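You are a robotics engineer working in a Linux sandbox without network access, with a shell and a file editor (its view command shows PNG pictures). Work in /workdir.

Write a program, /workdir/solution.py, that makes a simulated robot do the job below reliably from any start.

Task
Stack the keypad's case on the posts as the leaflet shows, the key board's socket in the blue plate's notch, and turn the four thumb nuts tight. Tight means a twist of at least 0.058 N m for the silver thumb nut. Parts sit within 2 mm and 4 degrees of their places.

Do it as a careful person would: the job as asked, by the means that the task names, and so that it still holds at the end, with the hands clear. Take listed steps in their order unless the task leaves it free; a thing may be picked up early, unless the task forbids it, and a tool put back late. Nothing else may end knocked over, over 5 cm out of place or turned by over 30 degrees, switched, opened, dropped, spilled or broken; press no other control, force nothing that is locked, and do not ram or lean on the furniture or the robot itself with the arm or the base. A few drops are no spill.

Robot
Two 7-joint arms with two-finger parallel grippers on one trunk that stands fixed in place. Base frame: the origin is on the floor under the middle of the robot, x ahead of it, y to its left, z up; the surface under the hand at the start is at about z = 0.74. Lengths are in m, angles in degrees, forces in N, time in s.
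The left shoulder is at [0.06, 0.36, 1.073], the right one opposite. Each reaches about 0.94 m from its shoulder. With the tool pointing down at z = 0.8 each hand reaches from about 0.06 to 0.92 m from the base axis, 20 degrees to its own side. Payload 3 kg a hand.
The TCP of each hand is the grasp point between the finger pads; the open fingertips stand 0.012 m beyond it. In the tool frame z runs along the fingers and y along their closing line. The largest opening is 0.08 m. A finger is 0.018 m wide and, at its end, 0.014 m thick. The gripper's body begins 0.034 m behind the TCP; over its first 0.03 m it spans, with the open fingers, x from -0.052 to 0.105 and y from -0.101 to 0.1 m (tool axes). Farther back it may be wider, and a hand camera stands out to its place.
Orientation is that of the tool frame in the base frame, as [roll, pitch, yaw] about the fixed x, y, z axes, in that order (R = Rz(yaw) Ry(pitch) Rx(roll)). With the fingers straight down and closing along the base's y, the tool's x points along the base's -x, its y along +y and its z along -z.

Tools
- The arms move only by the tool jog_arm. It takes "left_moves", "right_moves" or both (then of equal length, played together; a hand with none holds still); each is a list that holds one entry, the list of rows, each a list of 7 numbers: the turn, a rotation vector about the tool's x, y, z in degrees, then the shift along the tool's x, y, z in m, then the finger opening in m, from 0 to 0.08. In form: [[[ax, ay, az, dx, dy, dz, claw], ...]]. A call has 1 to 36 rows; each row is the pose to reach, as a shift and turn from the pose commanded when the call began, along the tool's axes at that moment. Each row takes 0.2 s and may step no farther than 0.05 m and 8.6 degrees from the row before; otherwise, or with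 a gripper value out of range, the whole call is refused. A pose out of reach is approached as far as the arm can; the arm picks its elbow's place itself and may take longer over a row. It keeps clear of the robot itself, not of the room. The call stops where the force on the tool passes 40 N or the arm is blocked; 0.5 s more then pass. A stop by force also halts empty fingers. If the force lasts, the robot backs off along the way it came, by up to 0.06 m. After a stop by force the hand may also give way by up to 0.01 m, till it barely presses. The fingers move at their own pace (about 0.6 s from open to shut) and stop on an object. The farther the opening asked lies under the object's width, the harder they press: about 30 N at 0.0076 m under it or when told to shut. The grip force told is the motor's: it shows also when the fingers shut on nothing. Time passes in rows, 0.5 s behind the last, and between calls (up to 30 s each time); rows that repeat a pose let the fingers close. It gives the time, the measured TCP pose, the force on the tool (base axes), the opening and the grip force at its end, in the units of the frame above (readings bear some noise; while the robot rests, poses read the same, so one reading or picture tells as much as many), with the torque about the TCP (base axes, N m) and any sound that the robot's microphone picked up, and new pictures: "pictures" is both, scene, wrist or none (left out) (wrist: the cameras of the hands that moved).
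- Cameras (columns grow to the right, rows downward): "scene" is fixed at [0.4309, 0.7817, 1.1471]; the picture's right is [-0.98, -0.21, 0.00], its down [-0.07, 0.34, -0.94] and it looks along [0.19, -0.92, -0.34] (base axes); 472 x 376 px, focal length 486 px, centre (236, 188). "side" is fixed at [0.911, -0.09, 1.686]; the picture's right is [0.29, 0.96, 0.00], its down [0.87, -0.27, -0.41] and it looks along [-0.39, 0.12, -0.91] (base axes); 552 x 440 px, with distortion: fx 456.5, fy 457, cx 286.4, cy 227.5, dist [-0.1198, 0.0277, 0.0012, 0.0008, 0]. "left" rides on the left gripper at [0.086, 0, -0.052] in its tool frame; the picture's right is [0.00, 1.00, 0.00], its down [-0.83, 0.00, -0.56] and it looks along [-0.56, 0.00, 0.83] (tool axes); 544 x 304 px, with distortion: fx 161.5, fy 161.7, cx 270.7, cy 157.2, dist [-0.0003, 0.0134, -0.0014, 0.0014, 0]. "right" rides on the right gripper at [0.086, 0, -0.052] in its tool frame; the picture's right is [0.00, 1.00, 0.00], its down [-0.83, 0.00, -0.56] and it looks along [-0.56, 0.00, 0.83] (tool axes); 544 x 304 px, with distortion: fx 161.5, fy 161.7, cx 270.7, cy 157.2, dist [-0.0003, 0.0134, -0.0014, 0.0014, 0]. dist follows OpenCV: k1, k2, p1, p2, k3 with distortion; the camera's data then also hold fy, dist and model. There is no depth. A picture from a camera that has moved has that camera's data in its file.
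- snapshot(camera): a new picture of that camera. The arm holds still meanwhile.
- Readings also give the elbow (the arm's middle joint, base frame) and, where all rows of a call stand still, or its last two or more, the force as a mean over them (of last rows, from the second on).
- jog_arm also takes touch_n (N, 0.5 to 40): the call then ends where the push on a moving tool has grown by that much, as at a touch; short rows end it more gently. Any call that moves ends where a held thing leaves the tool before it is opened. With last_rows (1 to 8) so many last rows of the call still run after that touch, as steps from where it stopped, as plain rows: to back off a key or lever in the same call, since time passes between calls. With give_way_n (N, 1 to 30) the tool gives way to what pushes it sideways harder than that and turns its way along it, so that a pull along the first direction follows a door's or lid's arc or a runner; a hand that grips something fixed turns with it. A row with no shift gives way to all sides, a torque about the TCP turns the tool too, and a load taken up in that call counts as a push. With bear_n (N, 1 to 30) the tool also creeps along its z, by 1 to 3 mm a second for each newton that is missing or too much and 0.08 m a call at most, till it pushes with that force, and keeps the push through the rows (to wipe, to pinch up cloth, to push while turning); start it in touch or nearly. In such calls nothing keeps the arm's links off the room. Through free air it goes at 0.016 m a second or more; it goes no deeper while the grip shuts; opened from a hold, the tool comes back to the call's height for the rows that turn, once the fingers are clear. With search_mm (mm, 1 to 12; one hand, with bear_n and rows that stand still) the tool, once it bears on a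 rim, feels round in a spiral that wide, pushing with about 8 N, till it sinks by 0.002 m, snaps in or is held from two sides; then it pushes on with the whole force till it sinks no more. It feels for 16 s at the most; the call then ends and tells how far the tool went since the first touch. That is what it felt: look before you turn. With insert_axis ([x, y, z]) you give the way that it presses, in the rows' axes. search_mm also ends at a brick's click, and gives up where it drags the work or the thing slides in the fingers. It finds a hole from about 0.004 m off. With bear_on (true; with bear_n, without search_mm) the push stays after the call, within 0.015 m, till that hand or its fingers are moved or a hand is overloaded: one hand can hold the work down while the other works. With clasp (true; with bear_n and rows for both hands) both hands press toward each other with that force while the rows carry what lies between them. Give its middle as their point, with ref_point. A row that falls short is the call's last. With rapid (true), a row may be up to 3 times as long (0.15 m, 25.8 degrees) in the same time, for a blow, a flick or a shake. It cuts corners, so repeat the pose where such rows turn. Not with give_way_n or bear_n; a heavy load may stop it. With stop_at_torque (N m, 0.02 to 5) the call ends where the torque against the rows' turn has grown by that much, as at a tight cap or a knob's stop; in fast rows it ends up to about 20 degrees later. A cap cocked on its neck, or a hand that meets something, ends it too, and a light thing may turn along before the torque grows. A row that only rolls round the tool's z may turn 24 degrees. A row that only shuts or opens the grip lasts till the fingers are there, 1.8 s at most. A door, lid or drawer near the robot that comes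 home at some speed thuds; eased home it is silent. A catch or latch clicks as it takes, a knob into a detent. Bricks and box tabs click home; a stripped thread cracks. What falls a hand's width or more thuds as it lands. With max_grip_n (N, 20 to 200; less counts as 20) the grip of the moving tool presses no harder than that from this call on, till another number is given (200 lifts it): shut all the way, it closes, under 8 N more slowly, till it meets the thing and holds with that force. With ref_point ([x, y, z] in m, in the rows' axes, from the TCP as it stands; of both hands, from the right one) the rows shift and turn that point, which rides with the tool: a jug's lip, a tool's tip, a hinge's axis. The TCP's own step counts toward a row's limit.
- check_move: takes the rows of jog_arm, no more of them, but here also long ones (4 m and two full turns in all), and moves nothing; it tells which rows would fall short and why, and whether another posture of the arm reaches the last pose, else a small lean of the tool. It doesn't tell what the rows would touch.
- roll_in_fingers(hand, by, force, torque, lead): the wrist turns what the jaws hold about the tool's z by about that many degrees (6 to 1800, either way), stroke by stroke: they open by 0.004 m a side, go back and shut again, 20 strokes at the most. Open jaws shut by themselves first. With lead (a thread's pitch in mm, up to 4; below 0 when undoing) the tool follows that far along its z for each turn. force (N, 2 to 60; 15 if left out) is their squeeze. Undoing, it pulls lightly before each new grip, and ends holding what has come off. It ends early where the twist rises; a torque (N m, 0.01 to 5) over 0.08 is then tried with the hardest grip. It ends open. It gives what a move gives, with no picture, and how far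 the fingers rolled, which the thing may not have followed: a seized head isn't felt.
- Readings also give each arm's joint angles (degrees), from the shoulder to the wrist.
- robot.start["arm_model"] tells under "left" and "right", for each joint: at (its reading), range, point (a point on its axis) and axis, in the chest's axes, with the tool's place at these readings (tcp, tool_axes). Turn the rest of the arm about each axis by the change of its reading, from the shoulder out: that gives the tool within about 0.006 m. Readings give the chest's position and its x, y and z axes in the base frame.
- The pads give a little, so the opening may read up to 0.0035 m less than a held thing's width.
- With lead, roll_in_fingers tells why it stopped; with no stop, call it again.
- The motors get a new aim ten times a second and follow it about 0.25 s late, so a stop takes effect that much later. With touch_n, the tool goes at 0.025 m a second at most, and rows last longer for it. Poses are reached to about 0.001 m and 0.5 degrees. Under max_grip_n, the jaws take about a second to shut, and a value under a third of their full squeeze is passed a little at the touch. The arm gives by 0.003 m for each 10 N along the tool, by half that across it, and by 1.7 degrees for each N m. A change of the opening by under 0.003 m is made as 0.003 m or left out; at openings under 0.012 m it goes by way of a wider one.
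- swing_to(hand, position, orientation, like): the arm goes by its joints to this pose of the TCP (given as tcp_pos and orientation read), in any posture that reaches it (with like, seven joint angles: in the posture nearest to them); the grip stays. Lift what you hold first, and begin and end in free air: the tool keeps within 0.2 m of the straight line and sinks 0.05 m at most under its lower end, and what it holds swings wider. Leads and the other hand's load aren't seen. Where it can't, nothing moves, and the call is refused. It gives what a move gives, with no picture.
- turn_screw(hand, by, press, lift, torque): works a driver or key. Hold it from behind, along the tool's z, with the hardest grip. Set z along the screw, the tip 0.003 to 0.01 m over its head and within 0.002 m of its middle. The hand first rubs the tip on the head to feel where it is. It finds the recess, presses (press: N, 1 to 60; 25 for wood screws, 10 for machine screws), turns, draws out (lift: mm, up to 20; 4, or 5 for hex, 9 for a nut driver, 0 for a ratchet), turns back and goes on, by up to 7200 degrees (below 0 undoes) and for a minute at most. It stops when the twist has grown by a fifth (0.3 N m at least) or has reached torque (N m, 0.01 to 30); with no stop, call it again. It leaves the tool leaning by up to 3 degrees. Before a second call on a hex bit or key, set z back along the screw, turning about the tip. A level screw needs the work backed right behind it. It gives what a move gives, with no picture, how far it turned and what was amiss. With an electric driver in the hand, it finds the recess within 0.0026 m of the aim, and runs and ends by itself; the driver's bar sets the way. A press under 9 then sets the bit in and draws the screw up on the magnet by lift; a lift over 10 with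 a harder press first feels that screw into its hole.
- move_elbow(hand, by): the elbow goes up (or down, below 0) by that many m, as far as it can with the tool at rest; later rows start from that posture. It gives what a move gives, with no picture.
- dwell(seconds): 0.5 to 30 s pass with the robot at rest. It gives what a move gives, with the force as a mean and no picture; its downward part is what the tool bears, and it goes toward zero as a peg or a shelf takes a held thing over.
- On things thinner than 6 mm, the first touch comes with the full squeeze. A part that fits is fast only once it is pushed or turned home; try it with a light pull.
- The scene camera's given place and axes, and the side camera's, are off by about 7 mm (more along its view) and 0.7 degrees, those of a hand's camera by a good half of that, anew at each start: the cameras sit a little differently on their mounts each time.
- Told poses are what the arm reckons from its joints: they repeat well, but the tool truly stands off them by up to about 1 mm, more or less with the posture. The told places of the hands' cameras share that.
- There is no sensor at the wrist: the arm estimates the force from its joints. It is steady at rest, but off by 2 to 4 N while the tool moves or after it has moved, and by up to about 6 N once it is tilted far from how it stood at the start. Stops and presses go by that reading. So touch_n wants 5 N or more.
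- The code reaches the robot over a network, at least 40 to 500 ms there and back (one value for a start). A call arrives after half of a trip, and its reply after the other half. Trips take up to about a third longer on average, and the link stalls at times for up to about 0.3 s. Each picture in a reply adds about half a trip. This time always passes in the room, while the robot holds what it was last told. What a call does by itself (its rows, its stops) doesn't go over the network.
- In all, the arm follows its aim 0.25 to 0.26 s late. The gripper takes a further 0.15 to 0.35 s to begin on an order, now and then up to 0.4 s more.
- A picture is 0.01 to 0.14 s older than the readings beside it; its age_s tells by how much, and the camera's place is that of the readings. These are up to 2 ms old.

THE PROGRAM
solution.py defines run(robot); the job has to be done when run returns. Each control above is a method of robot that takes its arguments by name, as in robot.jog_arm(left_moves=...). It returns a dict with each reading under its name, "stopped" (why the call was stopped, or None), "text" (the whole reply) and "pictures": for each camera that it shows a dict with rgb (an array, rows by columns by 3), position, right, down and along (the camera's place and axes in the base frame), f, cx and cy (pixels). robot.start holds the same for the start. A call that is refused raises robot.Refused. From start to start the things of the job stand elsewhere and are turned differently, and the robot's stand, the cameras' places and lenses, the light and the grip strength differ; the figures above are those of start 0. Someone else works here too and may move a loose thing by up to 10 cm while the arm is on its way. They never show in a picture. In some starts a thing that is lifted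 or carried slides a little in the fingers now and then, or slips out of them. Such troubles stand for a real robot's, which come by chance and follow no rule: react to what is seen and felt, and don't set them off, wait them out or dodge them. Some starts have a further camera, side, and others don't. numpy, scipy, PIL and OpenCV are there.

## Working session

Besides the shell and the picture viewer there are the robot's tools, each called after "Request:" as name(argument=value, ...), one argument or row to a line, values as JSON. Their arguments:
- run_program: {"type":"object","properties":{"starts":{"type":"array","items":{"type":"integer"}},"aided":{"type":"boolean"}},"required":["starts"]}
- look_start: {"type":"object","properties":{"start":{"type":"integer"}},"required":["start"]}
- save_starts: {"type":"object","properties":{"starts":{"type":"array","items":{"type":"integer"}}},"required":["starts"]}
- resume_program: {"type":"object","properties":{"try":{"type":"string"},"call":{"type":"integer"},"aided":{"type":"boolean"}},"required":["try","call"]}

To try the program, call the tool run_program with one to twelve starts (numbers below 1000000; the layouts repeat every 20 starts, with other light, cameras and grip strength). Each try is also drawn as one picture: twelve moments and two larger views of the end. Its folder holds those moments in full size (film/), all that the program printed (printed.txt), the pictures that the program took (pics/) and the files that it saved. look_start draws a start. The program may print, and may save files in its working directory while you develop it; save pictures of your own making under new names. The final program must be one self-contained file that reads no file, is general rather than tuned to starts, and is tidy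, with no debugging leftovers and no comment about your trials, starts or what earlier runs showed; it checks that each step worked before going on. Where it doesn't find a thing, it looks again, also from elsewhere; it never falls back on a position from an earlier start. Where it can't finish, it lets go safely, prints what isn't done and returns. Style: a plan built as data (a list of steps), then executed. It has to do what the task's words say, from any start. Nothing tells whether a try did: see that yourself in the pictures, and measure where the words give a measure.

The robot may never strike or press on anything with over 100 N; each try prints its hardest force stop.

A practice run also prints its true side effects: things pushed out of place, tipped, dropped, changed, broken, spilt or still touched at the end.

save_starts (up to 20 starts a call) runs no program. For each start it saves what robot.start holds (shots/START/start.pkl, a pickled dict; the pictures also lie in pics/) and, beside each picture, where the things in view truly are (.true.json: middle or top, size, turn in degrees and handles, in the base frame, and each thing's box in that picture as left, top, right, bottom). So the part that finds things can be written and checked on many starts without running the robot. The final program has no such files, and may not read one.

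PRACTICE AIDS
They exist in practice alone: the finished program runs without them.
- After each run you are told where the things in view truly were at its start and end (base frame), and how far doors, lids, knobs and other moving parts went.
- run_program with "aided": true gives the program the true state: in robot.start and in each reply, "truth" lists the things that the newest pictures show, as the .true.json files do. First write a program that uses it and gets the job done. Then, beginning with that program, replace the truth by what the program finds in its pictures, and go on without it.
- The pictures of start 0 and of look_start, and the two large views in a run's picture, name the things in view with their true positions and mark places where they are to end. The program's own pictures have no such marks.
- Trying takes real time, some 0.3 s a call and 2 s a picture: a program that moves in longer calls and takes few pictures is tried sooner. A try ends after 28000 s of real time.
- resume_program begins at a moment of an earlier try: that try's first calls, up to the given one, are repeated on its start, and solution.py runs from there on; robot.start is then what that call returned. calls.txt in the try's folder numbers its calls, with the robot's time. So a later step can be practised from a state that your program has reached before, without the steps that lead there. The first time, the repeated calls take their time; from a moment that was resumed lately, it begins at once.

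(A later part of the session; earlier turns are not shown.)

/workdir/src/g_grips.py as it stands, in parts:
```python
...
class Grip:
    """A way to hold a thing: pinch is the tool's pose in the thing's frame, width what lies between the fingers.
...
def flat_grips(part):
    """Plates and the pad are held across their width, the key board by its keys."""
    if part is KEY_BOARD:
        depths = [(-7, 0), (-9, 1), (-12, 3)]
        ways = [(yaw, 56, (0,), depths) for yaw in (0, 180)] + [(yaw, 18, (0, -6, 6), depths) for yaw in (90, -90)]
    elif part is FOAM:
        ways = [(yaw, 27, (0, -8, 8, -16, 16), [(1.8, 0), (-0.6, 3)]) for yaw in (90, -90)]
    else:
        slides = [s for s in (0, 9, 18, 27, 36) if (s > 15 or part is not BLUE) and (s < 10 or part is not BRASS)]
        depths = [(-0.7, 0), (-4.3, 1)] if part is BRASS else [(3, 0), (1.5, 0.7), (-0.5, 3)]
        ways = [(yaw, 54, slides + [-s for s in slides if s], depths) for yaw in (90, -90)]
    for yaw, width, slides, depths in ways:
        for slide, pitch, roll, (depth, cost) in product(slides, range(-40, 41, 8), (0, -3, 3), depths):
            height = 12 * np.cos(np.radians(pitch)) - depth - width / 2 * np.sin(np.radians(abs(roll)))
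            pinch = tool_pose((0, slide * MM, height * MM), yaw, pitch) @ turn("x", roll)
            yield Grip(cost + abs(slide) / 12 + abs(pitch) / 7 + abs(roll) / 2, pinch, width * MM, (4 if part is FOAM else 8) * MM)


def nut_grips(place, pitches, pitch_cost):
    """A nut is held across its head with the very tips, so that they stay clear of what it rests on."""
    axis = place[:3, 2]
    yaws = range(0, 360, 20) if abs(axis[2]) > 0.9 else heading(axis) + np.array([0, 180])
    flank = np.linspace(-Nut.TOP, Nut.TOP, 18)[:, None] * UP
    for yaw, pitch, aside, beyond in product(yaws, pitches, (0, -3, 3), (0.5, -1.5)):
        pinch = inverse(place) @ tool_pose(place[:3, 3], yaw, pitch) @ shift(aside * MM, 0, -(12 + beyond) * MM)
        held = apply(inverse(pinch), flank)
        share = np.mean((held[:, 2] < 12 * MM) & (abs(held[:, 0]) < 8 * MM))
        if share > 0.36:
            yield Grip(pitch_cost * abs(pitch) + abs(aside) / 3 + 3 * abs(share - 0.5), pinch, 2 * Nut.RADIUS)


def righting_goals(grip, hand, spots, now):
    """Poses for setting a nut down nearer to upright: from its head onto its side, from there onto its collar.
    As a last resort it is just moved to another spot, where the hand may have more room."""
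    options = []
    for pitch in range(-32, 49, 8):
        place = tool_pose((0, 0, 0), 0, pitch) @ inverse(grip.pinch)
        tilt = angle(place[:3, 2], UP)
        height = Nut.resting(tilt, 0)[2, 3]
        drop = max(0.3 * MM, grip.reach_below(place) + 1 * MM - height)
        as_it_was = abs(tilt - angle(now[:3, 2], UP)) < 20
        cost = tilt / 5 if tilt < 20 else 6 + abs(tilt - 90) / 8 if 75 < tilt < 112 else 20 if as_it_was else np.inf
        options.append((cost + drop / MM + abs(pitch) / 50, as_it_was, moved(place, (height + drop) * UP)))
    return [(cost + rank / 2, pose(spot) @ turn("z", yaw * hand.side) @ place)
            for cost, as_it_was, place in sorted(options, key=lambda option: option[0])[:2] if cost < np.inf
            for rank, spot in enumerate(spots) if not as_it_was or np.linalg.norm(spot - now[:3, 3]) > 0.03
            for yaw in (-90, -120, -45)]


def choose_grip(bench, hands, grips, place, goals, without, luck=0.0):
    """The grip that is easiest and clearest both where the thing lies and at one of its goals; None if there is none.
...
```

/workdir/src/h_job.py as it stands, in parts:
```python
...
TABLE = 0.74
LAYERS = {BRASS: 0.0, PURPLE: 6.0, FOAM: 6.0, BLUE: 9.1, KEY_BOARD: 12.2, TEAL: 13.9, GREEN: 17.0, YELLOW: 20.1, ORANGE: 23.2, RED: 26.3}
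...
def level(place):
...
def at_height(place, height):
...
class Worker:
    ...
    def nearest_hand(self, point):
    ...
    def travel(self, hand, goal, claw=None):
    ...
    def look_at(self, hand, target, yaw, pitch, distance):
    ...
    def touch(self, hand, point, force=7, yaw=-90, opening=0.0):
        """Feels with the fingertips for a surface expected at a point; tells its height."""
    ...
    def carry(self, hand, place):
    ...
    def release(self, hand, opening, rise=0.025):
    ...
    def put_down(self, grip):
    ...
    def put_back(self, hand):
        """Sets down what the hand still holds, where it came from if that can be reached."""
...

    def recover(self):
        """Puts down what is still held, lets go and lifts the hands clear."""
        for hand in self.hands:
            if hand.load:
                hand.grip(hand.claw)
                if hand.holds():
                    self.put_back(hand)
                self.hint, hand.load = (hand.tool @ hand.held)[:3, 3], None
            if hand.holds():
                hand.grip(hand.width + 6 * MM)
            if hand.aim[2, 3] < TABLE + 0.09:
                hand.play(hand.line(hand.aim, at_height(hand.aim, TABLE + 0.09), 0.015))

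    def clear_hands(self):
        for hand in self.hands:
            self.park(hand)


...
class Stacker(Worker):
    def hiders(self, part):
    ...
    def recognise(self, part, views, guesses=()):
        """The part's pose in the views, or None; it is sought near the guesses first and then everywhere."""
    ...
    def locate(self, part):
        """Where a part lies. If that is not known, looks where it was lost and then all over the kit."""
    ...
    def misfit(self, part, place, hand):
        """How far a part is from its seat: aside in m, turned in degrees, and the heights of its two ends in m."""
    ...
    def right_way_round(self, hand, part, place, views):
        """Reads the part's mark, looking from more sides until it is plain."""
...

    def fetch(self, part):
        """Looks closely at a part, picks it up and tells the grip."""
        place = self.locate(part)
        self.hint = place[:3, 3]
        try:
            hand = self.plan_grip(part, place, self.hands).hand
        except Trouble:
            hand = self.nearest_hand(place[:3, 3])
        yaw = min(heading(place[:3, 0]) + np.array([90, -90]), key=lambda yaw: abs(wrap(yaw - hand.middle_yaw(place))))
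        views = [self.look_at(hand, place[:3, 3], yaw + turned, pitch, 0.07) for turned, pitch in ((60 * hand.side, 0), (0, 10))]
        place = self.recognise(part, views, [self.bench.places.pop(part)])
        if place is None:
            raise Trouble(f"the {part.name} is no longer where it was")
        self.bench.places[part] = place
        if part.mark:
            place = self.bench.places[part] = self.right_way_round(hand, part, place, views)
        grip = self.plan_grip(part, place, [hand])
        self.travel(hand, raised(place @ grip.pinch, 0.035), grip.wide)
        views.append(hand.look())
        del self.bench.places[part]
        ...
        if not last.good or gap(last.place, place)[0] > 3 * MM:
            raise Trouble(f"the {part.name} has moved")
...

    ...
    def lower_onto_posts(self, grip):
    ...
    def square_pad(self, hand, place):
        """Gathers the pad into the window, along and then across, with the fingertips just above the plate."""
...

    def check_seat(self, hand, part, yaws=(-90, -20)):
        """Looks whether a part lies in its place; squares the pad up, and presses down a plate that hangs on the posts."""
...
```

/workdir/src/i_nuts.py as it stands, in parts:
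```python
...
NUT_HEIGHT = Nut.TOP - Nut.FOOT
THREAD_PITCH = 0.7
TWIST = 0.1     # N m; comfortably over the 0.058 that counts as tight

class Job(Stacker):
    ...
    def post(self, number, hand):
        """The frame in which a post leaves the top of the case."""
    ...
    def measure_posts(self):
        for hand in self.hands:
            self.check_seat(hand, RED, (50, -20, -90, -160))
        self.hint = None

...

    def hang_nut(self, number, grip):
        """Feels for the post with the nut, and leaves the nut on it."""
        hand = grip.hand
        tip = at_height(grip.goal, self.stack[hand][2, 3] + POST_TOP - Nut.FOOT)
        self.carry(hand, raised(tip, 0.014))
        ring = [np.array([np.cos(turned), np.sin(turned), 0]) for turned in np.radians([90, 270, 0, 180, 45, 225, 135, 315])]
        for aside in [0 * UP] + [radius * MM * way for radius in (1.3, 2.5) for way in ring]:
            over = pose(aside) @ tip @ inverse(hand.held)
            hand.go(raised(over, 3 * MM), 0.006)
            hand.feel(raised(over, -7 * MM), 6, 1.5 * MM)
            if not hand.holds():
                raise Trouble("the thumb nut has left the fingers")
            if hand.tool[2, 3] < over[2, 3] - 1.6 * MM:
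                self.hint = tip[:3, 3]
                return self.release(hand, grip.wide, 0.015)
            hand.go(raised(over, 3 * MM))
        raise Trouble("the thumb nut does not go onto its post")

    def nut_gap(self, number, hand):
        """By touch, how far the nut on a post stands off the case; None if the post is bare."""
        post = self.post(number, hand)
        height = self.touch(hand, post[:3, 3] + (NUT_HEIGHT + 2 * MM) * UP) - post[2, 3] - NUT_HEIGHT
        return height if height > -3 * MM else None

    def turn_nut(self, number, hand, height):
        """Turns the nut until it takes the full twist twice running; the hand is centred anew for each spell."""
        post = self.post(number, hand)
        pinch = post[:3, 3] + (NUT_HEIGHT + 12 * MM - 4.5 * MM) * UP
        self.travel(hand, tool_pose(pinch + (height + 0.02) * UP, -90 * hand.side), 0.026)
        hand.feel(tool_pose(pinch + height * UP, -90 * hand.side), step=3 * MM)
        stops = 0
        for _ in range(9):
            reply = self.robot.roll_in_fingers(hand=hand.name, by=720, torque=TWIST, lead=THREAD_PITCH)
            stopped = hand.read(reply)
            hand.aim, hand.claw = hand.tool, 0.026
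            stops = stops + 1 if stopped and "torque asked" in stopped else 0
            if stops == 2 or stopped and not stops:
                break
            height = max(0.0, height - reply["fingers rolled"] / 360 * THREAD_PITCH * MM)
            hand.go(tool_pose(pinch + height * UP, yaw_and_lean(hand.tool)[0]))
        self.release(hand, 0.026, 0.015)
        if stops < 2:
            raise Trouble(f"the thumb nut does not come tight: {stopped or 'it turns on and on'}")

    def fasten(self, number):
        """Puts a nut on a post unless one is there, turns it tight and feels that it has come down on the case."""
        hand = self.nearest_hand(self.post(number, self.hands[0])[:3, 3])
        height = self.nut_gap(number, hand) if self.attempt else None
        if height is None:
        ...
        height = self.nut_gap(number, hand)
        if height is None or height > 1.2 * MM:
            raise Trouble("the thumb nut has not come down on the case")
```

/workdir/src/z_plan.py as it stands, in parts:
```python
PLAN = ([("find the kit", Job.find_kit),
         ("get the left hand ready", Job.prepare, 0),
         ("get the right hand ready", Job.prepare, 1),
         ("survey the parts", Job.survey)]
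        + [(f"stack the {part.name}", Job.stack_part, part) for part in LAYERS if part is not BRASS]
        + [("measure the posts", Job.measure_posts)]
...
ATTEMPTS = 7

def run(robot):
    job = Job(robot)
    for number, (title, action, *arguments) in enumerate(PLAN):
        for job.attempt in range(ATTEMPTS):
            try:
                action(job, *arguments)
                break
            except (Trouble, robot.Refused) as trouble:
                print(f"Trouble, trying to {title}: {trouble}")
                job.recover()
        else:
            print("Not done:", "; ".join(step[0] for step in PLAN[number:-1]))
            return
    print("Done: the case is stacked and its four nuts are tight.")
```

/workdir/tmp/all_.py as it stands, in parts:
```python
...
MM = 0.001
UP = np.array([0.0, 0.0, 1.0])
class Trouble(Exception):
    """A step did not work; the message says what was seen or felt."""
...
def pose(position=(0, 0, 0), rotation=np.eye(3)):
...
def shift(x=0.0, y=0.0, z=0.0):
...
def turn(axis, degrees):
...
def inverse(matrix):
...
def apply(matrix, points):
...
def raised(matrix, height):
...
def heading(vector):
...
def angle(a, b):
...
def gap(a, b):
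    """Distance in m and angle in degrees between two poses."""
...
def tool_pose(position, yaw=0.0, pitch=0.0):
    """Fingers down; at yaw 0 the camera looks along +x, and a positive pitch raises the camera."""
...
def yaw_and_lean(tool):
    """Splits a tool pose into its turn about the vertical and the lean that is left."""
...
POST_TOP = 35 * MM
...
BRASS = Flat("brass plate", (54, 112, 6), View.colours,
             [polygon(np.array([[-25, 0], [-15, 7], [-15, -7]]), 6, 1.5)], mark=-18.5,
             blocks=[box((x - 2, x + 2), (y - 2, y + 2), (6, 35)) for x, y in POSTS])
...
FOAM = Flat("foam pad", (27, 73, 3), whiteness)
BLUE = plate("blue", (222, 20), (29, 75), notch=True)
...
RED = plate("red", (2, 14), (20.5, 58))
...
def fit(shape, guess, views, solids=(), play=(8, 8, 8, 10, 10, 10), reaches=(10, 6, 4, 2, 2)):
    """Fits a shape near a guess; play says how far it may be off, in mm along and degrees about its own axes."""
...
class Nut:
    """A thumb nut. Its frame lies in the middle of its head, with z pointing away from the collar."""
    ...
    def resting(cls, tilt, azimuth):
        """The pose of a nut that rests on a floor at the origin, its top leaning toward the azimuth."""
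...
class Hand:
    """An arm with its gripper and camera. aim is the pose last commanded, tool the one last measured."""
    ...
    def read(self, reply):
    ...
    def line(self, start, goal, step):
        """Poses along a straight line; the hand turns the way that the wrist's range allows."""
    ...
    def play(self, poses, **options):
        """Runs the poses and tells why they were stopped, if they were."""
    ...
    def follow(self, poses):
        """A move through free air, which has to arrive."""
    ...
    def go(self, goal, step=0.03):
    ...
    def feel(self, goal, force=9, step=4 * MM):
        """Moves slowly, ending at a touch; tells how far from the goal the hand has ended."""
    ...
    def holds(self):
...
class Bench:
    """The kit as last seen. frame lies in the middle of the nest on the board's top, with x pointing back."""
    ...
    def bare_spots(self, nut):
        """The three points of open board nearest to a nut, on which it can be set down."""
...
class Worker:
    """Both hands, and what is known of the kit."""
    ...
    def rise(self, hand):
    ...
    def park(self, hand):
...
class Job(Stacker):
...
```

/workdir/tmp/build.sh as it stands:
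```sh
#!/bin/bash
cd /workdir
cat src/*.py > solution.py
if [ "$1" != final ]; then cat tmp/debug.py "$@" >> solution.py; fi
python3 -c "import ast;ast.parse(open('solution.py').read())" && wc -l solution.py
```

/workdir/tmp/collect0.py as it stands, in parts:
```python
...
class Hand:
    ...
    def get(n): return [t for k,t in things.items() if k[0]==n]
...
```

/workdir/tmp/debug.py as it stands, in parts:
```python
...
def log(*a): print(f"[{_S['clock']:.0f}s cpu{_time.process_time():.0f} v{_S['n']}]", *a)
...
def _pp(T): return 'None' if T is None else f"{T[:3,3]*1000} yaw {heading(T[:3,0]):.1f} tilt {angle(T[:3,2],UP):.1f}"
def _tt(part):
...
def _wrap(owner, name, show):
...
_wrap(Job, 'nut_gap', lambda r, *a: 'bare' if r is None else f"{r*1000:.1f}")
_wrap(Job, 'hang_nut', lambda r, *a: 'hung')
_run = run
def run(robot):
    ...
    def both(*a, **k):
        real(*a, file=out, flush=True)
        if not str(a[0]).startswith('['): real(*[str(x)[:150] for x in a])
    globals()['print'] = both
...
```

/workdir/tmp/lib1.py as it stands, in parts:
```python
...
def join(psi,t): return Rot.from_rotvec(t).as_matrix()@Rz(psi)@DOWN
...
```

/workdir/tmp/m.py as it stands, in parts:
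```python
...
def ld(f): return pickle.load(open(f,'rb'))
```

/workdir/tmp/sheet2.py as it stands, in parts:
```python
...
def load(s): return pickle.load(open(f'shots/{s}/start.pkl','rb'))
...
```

```bash
cd /workdir; python3 - <<'E'
def sub(p,old,new):
    s=open(p).read(); assert s.count(old)==1,(p,old,s.count(old)); open(p,'w').write(s.replace(old,new))
def between(p,a,b,new):
    s=open(p).read(); i=s.index(a); j=s.index(b,i) if b else len(s); open(p,'w').write(s[:i]+new+s[j:])
H='src/h_job.py'
between(H,"    def check_seat(",None,'''    def pad_seated(self, hand, place):
        """Tells whether the pad lies flat in its window; if not, squares it up."""
        seat = self.bench.places[FOAM] = self.seat(FOAM, hand)
        top = apply(seat, FOAM.thickness * UP)
        if self.misfit(FOAM, place, hand)[0] < 2.5 * MM and self.touch(hand, top, yaw=0, opening=0.04) < top[2] + 1.4 * MM:
            return True
        self.square_pad(hand, place)
        return False

    def plate_seated(self, hand, part, place, views):
        """Tells whether a plate on the posts has come right down. Where the pictures leave a doubt, both its ends are
        felt, which also presses down a plate that hangs. A seated plate shows where the posts stand."""
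        seat, heights = self.seat(part, hand), self.misfit(part, place, hand)[2]
        doubt = max(map(abs, heights.values()))
        if doubt > 1.8 * MM:
            felt = [self.touch(hand, apply(place, (0, end * 0.043, part.thickness)), 12) for end in sorted(heights, key=heights.get)[::-1]]
            if doubt > 5 * MM or max(abs(height - seat[2, 3] - part.thickness) for height in felt) > 1.2 * MM:
                return False
        flat = fit(part, at_height(level(place), seat[2, 3]), views, self.hiders(part), play=(2, 2, 0.4, 0.3, 0.3, 2), reaches=(4, 3, 2, 2))
        self.stack[hand] = at_height(level(flat.place), self.stack[hand][2, 3])
        self.bench.places[part] = self.seat(part, hand)
        return True

    def near_seat(self, hand, part, place):
        aside, turned, _ = self.misfit(part, place, hand)
        return aside < 0.025 and turned < 25 if part is FOAM else aside < 3.5 * MM and turned < 4

    def settle(self, hand, part, yaws=(-90, -20)):
        """Looks at a part that has been put on the stack and helps it home; tells whether it lies in its place."""
        seat = self.seat(part, hand)
        for _ in range(3):
            views = [self.look_at(hand, seat[:3, 3], yaw * hand.side, 0, 0.06) for yaw in yaws]
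            self.bench.places.pop(part, None)
            place = self.recognise(part, views, [raised(seat, height * MM) for height in (0, 9, 18, 27)])
            if place is None:
                raise Trouble(f"the {part.name} is not seen on the posts")
            self.bench.places[part] = place
            if not self.near_seat(hand, part, place):
                return False
            if self.pad_seated(hand, place) if part is FOAM else self.plate_seated(hand, part, place, views):
                return True
        return False

    def stack_part(self, part):
        place = self.locate(part)
        hand = self.nearest_hand(place[:3, 3])
        if self.near_seat(hand, part, place) and self.right_way_on(hand, part, place) and self.settle(hand, part):
            return
        for _ in range(3):
            grip = self.fetch(part)
            if gap(grip.goal, self.seat(part, grip.hand))[0] < 0.03:
                self.lower_onto_posts(grip)
                if self.settle(grip.hand, part):
                    return
            else:
                self.put_down(grip)
                self.bench.places[part] = raised(grip.goal, -1.5 * MM)
        raise Trouble(f"the {part.name} does not come to lie in its place")
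''')
sub(H,'''    def fetch(self, part):''','''    def right_way_on(self, hand, part, place):
        return not part.mark or self.right_way_round(hand, part, place, [])[:3, 0] @ self.bench.frame[:3, 0] > 0

    def fetch(self, part):''')
N='src/i_nuts.py'
sub(N,'''            self.check_seat(hand, RED, (50, -20, -90, -160))
''','''            if not self.settle(hand, RED, (50, -20, -90, -160)):
                raise Trouble("the top of the case is not seen in its place")
''')
between(N,"    def hang_nut(","    def nut_gap(",'''    def hang_nut(self, number, grip):
        """Feels round for the post with the nut until it sinks deeper than the post's tip, and leaves it there."""
        hand = grip.hand
        tip = at_height(grip.goal, self.stack[hand][2, 3] + POST_TOP - Nut.FOOT)
        self.carry(hand, raised(tip, 0.014))
        ring = [np.array([np.cos(turned), np.sin(turned), 0]) for turned in np.radians([90, 270, 0, 180, 45, 225, 135, 315])]
        misses = []
        for aside in [way * radius * MM for radius in (1.3, 2.5) for way in [0 * UP] + ring]:
            over = pose(aside) @ tip @ inverse(hand.held)
            hand.go(raised(over, max(misses, default=0) + 3 * MM), 0.006)
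            hand.feel(raised(over, -7 * MM), 6, 1.5 * MM)
            if not hand.holds():
                raise Trouble("the thumb nut has left the fingers")
            height = hand.tool[2, 3] - over[2, 3]
            if height < (np.median(misses) if len(misses) > 2 else 0) - 1.6 * MM:
                self.hint = tip[:3, 3]
                return self.release(hand, grip.wide, 0.015)
            misses.append(height)
            hand.go(raised(over, max(misses) + 3 * MM))
        raise Trouble("the thumb nut does not go onto its post")

''')
between(N,"    def turn_nut(","    def fasten(",'''    def turn_nut(self, number, hand, height):
        """Turns the nut until it takes the twist twice running; the hand is centred anew for each spell. Gripping can
        rock the nut back a little, so it ends with a plain turn forward."""
        pinch = self.post(number, hand)[:3, 3] + (NUT_HEIGHT + 12 * MM - 4.5 * MM) * UP
        self.travel(hand, tool_pose(pinch + (height + 0.02) * UP, -90 * hand.side), 0.026)
        if hand.feel(tool_pose(pinch + height * UP, -90 * hand.side), step=3 * MM) > 1.8 * MM:
            raise Trouble("the fingers met something on their way down round the thumb nut")
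        stops = 0
        for _ in range(7):
            reply = self.robot.roll_in_fingers(hand=hand.name, by=720, force=25, torque=TWISTS[self.attempt > 3], lead=THREAD_PITCH)
            stopped = hand.read(reply)
            hand.aim, hand.claw = hand.tool, 0.026
            stops = stops + 1 if stopped and "torque asked" in stopped else 0
            if stopped and not stops:
                break
            height = max(0.0, height - reply["fingers rolled"] / 360 * THREAD_PITCH * MM)
            hand.go(tool_pose(pinch + height * UP, yaw_and_lean(hand.tool)[0]))
            if stops == 2:
                hand.grip(2 * Nut.RADIUS - 8 * MM)
                hand.play([hand.aim @ turn("z", degrees) for degrees in range(2, 26, 2)], stop_at_torque=0.25)
                return self.release(hand, 0.026, 0.015)
        raise Trouble(f"the thumb nut does not come tight: {stopped or 'it turns on and on'}")

''')
sub(N,"TWIST = 0.1     # N m; comfortably over the 0.058 that counts as tight","TWISTS = (0.095, 0.075)     # N m, both over the 0.058 that counts as tight; the lesser is for fingers that slip")
sub(N,"if height is None or height > 1.2 * MM:","if height is None or height > 0.5 * MM:")
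G='src/g_grips.py'
sub(G,'''        slides = [s for s in (0, 9, 18, 27, 36) if (s > 15 or part is not BLUE) and (s < 10 or part is not BRASS)]
        depths = [(-0.7, 0), (-4.3, 1)] if part is BRASS else [(3, 0), (1.5, 0.7), (-0.5, 3)]
        ways = [(yaw, 54, slides + [-s for s in slides if s], depths) for yaw in (90, -90)]
''','''        slides = [slide for slide in range(-36, 37, 9) if abs(slide) > 15 or part is not BLUE]
        ways = [(yaw, 54, slides, [(3, 0), (1.5, 0.7), (-0.5, 3)]) for yaw in (90, -90)]
''')
between(G,"def nut_grips(","def righting_goals",'''def nut_grips(place, pitches, pitch_cost):
    """A nut is held with the very tips, so that they stay clear of what it rests on: across its head, and only where
    that is barred from end to end."""
    axis = place[:3, 2]
    yaws = range(0, 360, 20) if abs(axis[2]) > 0.9 else heading(axis) + np.array([0, 180, 90, -90, 45, -45, 135, -135])
    flank = np.linspace(-Nut.TOP, Nut.TOP, 18)[:, None] * UP
    for yaw, pitch, aside, beyond in product(yaws, pitches, (0, -3, 3), (0.5, -1.5)):
        pinch = inverse(place) @ tool_pose(place[:3, 3], yaw, pitch) @ shift(aside * MM, 0, -(12 + beyond) * MM)
        held = apply(inverse(pinch), flank)
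        share, askew = np.mean((held[:, 2] < 12 * MM) & (abs(held[:, 0]) < 8 * MM)), abs(pinch[2, 1]) > 0.1
        if askew and not pitch and not aside:
            yield Grip(25 - beyond - abs(pinch[2, 1]), raised(place @ pinch, -2 * MM) if False else pinch, 2 * Nut.RADIUS)
        elif not askew and share > 0.36:
            yield Grip(pitch_cost * abs(pitch) + abs(aside) / 3 + 3 * abs(share - 0.5), pinch, 2 * Nut.RADIUS)


''')
E
grep -n "check_seat" src/*.py tmp/debug.py
```

```text
(no output)
```

```bash
cd /workdir; python3 - <<'E'
def between(p,a,b,new):
    s=open(p).read(); i=s.index(a); j=s.index(b,i) if b else len(s); open(p,'w').write(s[:i]+new+s[j:])
def sub(p,old,new):
    s=open(p).read(); assert s.count(old)==1,(p,old,s.count(old)); open(p,'w').write(s.replace(old,new))
G='src/g_grips.py'
between(G,"def nut_grips(","def righting_goals",'''def nut_grips(place, pitches, pitch_cost):
    """A nut is held across its head with the very tips, so that they stay clear of what it rests on. One that has
    fallen over where there is no room for that is pinched from whichever side is free."""
    axis = place[:3, 2]
    fallen = abs(axis[2]) < 0.9
    flank = np.linspace(-Nut.TOP, Nut.TOP, 18)[:, None] * UP

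    def pinch(yaw, pitch, aside, beyond):
        return inverse(place) @ tool_pose(place[:3, 3], yaw, pitch) @ shift(aside * MM, 0, (beyond - 12) * MM)

    for way in product(heading(axis) + np.array([0, 180]) if fallen else range(0, 360, 20), pitches, (0, -3, 3), (-0.5, 1.5)):
        held = apply(inverse(pinch(*way)), flank)
        share = np.mean((held[:, 2] < 12 * MM) & (abs(held[:, 0]) < 8 * MM))
        if share > 0.36:
            yield Grip(pitch_cost * abs(way[1]) + abs(way[2]) / 3 + 3 * abs(share - 0.5), pinch(*way), 2 * Nut.RADIUS)
    for turned, aside, beyond in product((90, -90, 60, -60, 120, -120, 30, -30, 150, -150) * fallen, (0, -4, 4), (4, 2)):
        yield Grip(30 - beyond + abs(aside) / 3 - abs(np.sin(np.radians(turned))), pinch(heading(axis) + turned, 0, aside, beyond), 15 * MM)


''')
H='src/h_job.py'
between(H,"    def recover(self):","    def clear_hands",'''    def recover(self):
        """Puts down what is still held, lets go and lifts the hands clear."""
        for hand in self.hands:
            if hand.load:
                hand.grip(hand.claw)
                if hand.holds():
                    self.put_back(hand)
                self.hint, hand.load = (hand.tool @ hand.held)[:3, 3], None
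            if hand.holds():
                hand.grip(hand.width + 6 * MM)
            if hand.aim[2, 3] < TABLE + 0.09:
                hand.play(hand.line(hand.aim, at_height(hand.aim, TABLE + 0.09), 0.015))

''')
Z='src/z_plan.py'
between(Z,"def run(robot):",None,'''def run(robot):
    job = Job(robot)
    for number, (title, action, *arguments) in enumerate(PLAN):
        for job.attempt in range(ATTEMPTS):
            try:
                action(job, *arguments)
                break
            except (Trouble, robot.Refused, ValueError, cv2.error) as trouble:
                print(f"Trouble, trying to {title}: {trouble}")
                job.recover()
        else:
            print("Not done:", "; ".join(step[0] for step in PLAN[number:]))
            return
    print("Done: the case is stacked and its four nuts are tight.")
''')
sub('tmp/debug.py',"_wrap(Job, 'hang_nut'","""_wrap(Stacker, 'settle', lambda r, s, h, part, *a: f"{part.name} {r} stack {_pp(s.stack[h])} {_tt(part)}")
_wrap(Job, 'hang_nut'""")
sub('tmp/debug.py',"        if not str(a[0]).startswith('['): real(","        if str(a[0]).startswith('Trouble'):\n            import traceback; e = _sys.exc_info()[1]\n            if isinstance(e, (ValueError, cv2.error)): traceback.print_exc(file=out)\n        if not str(a[0]).startswith('['): real(")
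E
tmp/build.sh; cd tmp; cat > t1.py <<'E'
from load import *
import time
st=ld('/workdir/shots/5/start.pkl')
class R: start=st
hands=[Hand(R,'left'),Hand(R,'right')]
rng=np.random.default_rng(0)
for bx in (0.518,0.718):
  bench=Bench(pose((bx,0,0.75)))
  bench.places[BRASS]=bench.frame
  for part in LAYERS: bench.places[part]=bench.frame@shift(z=LAYERS[part]*MM)
  for xy in ((-0.043,0.04),(0.043,-0.03),(0.01,0.072),(-0.06,0.06)):
   for tilt,az in ((0,0),(180,0),(90,90),(90,30),(51,90),(51,0)):
    place=bench.frame@shift(*xy)@Nut.resting(tilt,az)
    spots=bench.bare_spots(place)
    t=time.time()
    g=choose_grip(bench,hands,nut_grips(place,range(-32,49,8),0.02),place,lambda grip,hand:righting_goals(grip,hand,spots,place),place)
    print(bx,xy,tilt,az,g and (g.hand.name,round(g.cost,1),round(yaw_and_lean(place@g.pinch)[0]),g.goal[:3,3],round(angle(g.goal[:3,2],UP))),round(time.time()-t))
E
export OMP_NUM_THREADS=1 OPENBLAS_NUM_THREADS=1; timeout 560 python3 t1.py
```

```text
1574 solution.pyTraceback (most recent call last):
  File "/workdir/tmp/t1.py", line 16, in <module>
    g=choose_grip(bench,hands,nut_grips(place,range(-32,49,8),0.02),place,lambda grip,hand:righting_goals(grip,hand,spots,place),place)
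  File "/workdir/tmp/all_.py", line 876, in choose_grip
    options = [(grip.cost + hand.strain(place @ grip.pinch) + luck * chance.random(), grip, hand) for grip in grips for hand in hands]
                                                                                                              ^^^^^
  File "/workdir/tmp/all_.py", line 843, in nut_grips
    for turned, aside, beyond in product((90, -90, 60, -60, 120, -120, 30, -30, 150, -150) * fallen, (0, -4, 4), (4, 2)):
                                         ~~~~~~~~~~~~~~~~~~~~~~~~~~~~~~~~~~~~~~~~~~~~~~~~~~^~~~~~~~
TypeError: can't multiply sequence by non-int of type 'numpy.bool'
```

```bash
cd /workdir; python3 - <<'E'
def sub(p,old,new):
    s=open(p).read(); assert s.count(old)==1,(p,old,s.count(old)); open(p,'w').write(s.replace(old,new))
sub('src/g_grips.py',"product((90, -90, 60, -60, 120, -120, 30, -30, 150, -150) * fallen, (0, -4, 4), (4, 2)):","product(range(30, 360, 30) if fallen else (), (0, -4, 4), (4, 2)):")
sub('src/z_plan.py',"except (Trouble, robot.Refused, ValueError, cv2.error) as trouble:","except Exception as trouble:    # whatever it is, the hands have to let go safely")
sub('tmp/debug.py',"if isinstance(e, (ValueError, cv2.error)):","if not isinstance(e, Trouble):")
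E
tmp/build.sh; cd tmp; export OMP_NUM_THREADS=1 OPENBLAS_NUM_THREADS=1; timeout 560 python3 t1.py
```

```text
1574 solution.py
0.518 (-0.043, 0.04) 0 0 ('left', np.float64(0.2), 180, array([0.47, 0.14, 0.76]), 0) 1
0.518 (-0.043, 0.04) 180 0 ('right', np.float64(0.6), 0, array([0.47, 0.14, 0.76]), 108) 33
0.518 (-0.043, 0.04) 90 90 ('left', np.float64(26.3), 180, array([0.47, 0.14, 0.76]), 90) 6
0.518 (-0.043, 0.04) 90 30 ('left', np.float64(26.8), 180, array([0.47, 0.14, 0.76]), 90) 12
0.518 (-0.043, 0.04) 51 90 ('left', np.float64(26.3), 180, array([0.47, 0.14, 0.76]), 51) 8
0.518 (-0.043, 0.04) 51 0 ('left', np.float64(0.3), 180, array([0.47, 0.14, 0.76]), 3) 1
0.518 (0.043, -0.03) 0 0 ('right', np.float64(0.2), 180, array([ 0.56, -0.14,  0.76]), 0) 2
0.518 (0.043, -0.03) 180 0 ('left', np.float64(0.6), 180, array([ 0.47, -0.14,  0.76]), 108) 39
0.518 (0.043, -0.03) 90 90 ('right', np.float64(26.3), 180, array([ 0.56, -0.14,  0.76]), 90) 6
0.518 (0.043, -0.03) 90 30 ('right', np.float64(26.8), 180, array([ 0.56, -0.14,  0.76]), 90) 11
0.518 (0.043, -0.03) 51 90 ('right', np.float64(26.3), 180, array([ 0.56, -0.14,  0.76]), 51) 8
0.518 (0.043, -0.03) 51 0 ('right', np.float64(0.6), 0, array([ 0.56, -0.14,  0.76]), 3) 1
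0.518 (0.01, 0.072) 0 0 ('left', np.float64(0.2), 260, array([0.56, 0.14, 0.76]), 0) 2
0.518 (0.01, 0.072) 180 0 ('left', np.float64(0.5), 260, array([0.56, 0.14, 0.76]), 164) 35
0.518 (0.01, 0.072) 90 90 ('left', np.float64(1.5), 270, array([0.56, 0.14, 0.76]), 90) 1
0.518 (0.01, 0.072) 90 30 ('left', np.float64(26.5), 270, array([0.56, 0.14, 0.76]), 90) 11
0.518 (0.01, 0.072) 51 90 ('left', np.float64(0.6), 270, array([0.56, 0.14, 0.76]), 3) 1
0.518 (0.01, 0.072) 51 0 ('left', np.float64(26.3), 270, array([0.56, 0.14, 0.76]), 51) 15
0.518 (-0.06, 0.06) 0 0 ('left', np.float64(0.2), -40, array([0.47, 0.14, 0.76]), 0) 1
0.518 (-0.06, 0.06) 180 0 ('right', np.float64(0.6), 0, array([0.47, 0.14, 0.76]), 108) 30
0.518 (-0.06, 0.06) 90 90 ('right', np.float64(0.8), 90, array([0.47, 0.14, 0.76]), 90) 1
0.518 (-0.06, 0.06) 90 30 ('left', np.float64(25.0), -60, array([0.47, 0.14, 0.76]), 90) 8
0.518 (-0.06, 0.06) 51 90 ('left', np.float64(0.6), 270, array([0.47, 0.14, 0.76]), 3) 1
0.518 (-0.06, 0.06) 51 0 ('left', np.float64(0.3), 180, array([0.47, 0.14, 0.76]), 3) 1
0.718 (-0.043, 0.04) 0 0 ('left', np.float64(0.2), 0, array([0.67, 0.14, 0.76]), 0) 1
0.718 (-0.043, 0.04) 180 0 ('left', np.float64(1.8), 0, array([0.67, 0.14, 0.76]), 108) 20
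0.718 (-0.043, 0.04) 90 90 ('left', np.float64(26.3), 0, array([0.67, 0.14, 0.76]), 90) 4
0.718 (-0.043, 0.04) 90 30 ('left', np.float64(26.8), 0, array([0.67, 0.14, 0.76]), 90) 7
0.718 (-0.043, 0.04) 51 90 ('left', np.float64(26.3), 0, array([0.67, 0.14, 0.76]), 51) 6
0.718 (-0.043, 0.04) 51 0 ('left', np.float64(1.5), 180, array([0.67, 0.14, 0.76]), 3) 2
0.718 (0.043, -0.03) 0 0 ('right', np.float64(0.3), 0, array([ 0.76, -0.14,  0.76]), 0) 2
0.718 (0.043, -0.03) 180 0 ('right', np.float64(1.3), 0, array([ 0.76, -0.14,  0.76]), 172) 19
0.718 (0.043, -0.03) 90 90 ('right', np.float64(26.3), 0, array([ 0.76, -0.14,  0.76]), 90) 2
0.718 (0.043, -0.03) 90 30 ('right', np.float64(26.8), 0, array([ 0.76, -0.14,  0.76]), 90) 6
0.718 (0.043, -0.03) 51 90 ('right', np.float64(26.3), 0, array([ 0.76, -0.14,  0.76]), 51) 4
0.718 (0.043, -0.03) 51 0 ('right', np.float64(0.5), 180, array([ 0.67, -0.14,  0.76]), 19) 2
0.718 (0.01, 0.072) 0 0 ('left', np.float64(0.2), 260, array([0.76, 0.14, 0.76]), 0) 1
0.718 (0.01, 0.072) 180 0 ('left', np.float64(0.6), 260, array([0.76, 0.23, 0.76]), 108) 13
0.718 (0.01, 0.072) 90 90 ('left', np.float64(0.8), 270, array([0.76, 0.23, 0.76]), 18) 0
0.718 (0.01, 0.072) 90 30 ('left', np.float64(26.5), 270, array([0.76, 0.14, 0.76]), 90) 5
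0.718 (0.01, 0.072) 51 90 ('left', np.float64(0.6), 270, array([0.76, 0.14, 0.76]), 3) 0
0.718 (0.01, 0.072) 51 0 ('left', np.float64(26.3), 270, array([0.76, 0.14, 0.76]), 51) 5
0.718 (-0.06, 0.06) 0 0 ('left', np.float64(0.2), -40, array([0.67, 0.14, 0.76]), 0) 1
0.718 (-0.06, 0.06) 180 0 ('left', np.float64(0.6), -20, array([0.67, 0.23, 0.76]), 108) 14
0.718 (-0.06, 0.06) 90 90 ('left', np.float64(0.8), 270, array([0.67, 0.23, 0.76]), 18) 0
0.718 (-0.06, 0.06) 90 30 ('left', np.float64(25.0), -60, array([0.67, 0.14, 0.76]), 90) 6
0.718 (-0.06, 0.06) 51 90 ('left', np.float64(0.6), 270, array([0.67, 0.14, 0.76]), 3) 0
0.718 (-0.06, 0.06) 51 0 ('left', np.float64(0.6), 0, array([0.67, 0.14, 0.76]), 3) 1
```

```bash
cd /workdir; cat > tmp/t_slip.py <<'E'

# ---- development only: drops things on purpose to exercise the recovery
_rng = np.random.default_rng(); _dropped = {}
_carry = Worker.carry
def _carry2(self, hand, place):
    name = hand.load.name
    if _sys._getframe(1).f_code.co_name != 'put_back' and _dropped.get(name, 0) < (3 if hand.load is Nut else 1) and _rng.random() < _P.get(name, _P[None]):
        _dropped[name] = _dropped.get(name, 0) + 1
        for other in self.hands:
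            if other is not hand: self.park(other)
        self.rise(hand)
        route = self.bench.route(hand, place @ inverse(hand.held))
        hand.follow(route[:_rng.integers(1, len(route) + 1)])
        claw = hand.claw
        log('DROP', name, _pp(hand.tool @ hand.held))
        hand.grip(hand.width + 0.008); hand.grip(claw)
        raise Trouble(f"test drop of the {name}")
    return _carry(self, hand, place)
Worker.carry = _carry2
_P = {None: 0.25, 'foam pad': 0.5, 'key board': 0.4, 'thumb nut': 0.35}
E
tmp/build.sh tmp/t_slip.py
```

```text
1594 solution.py
```

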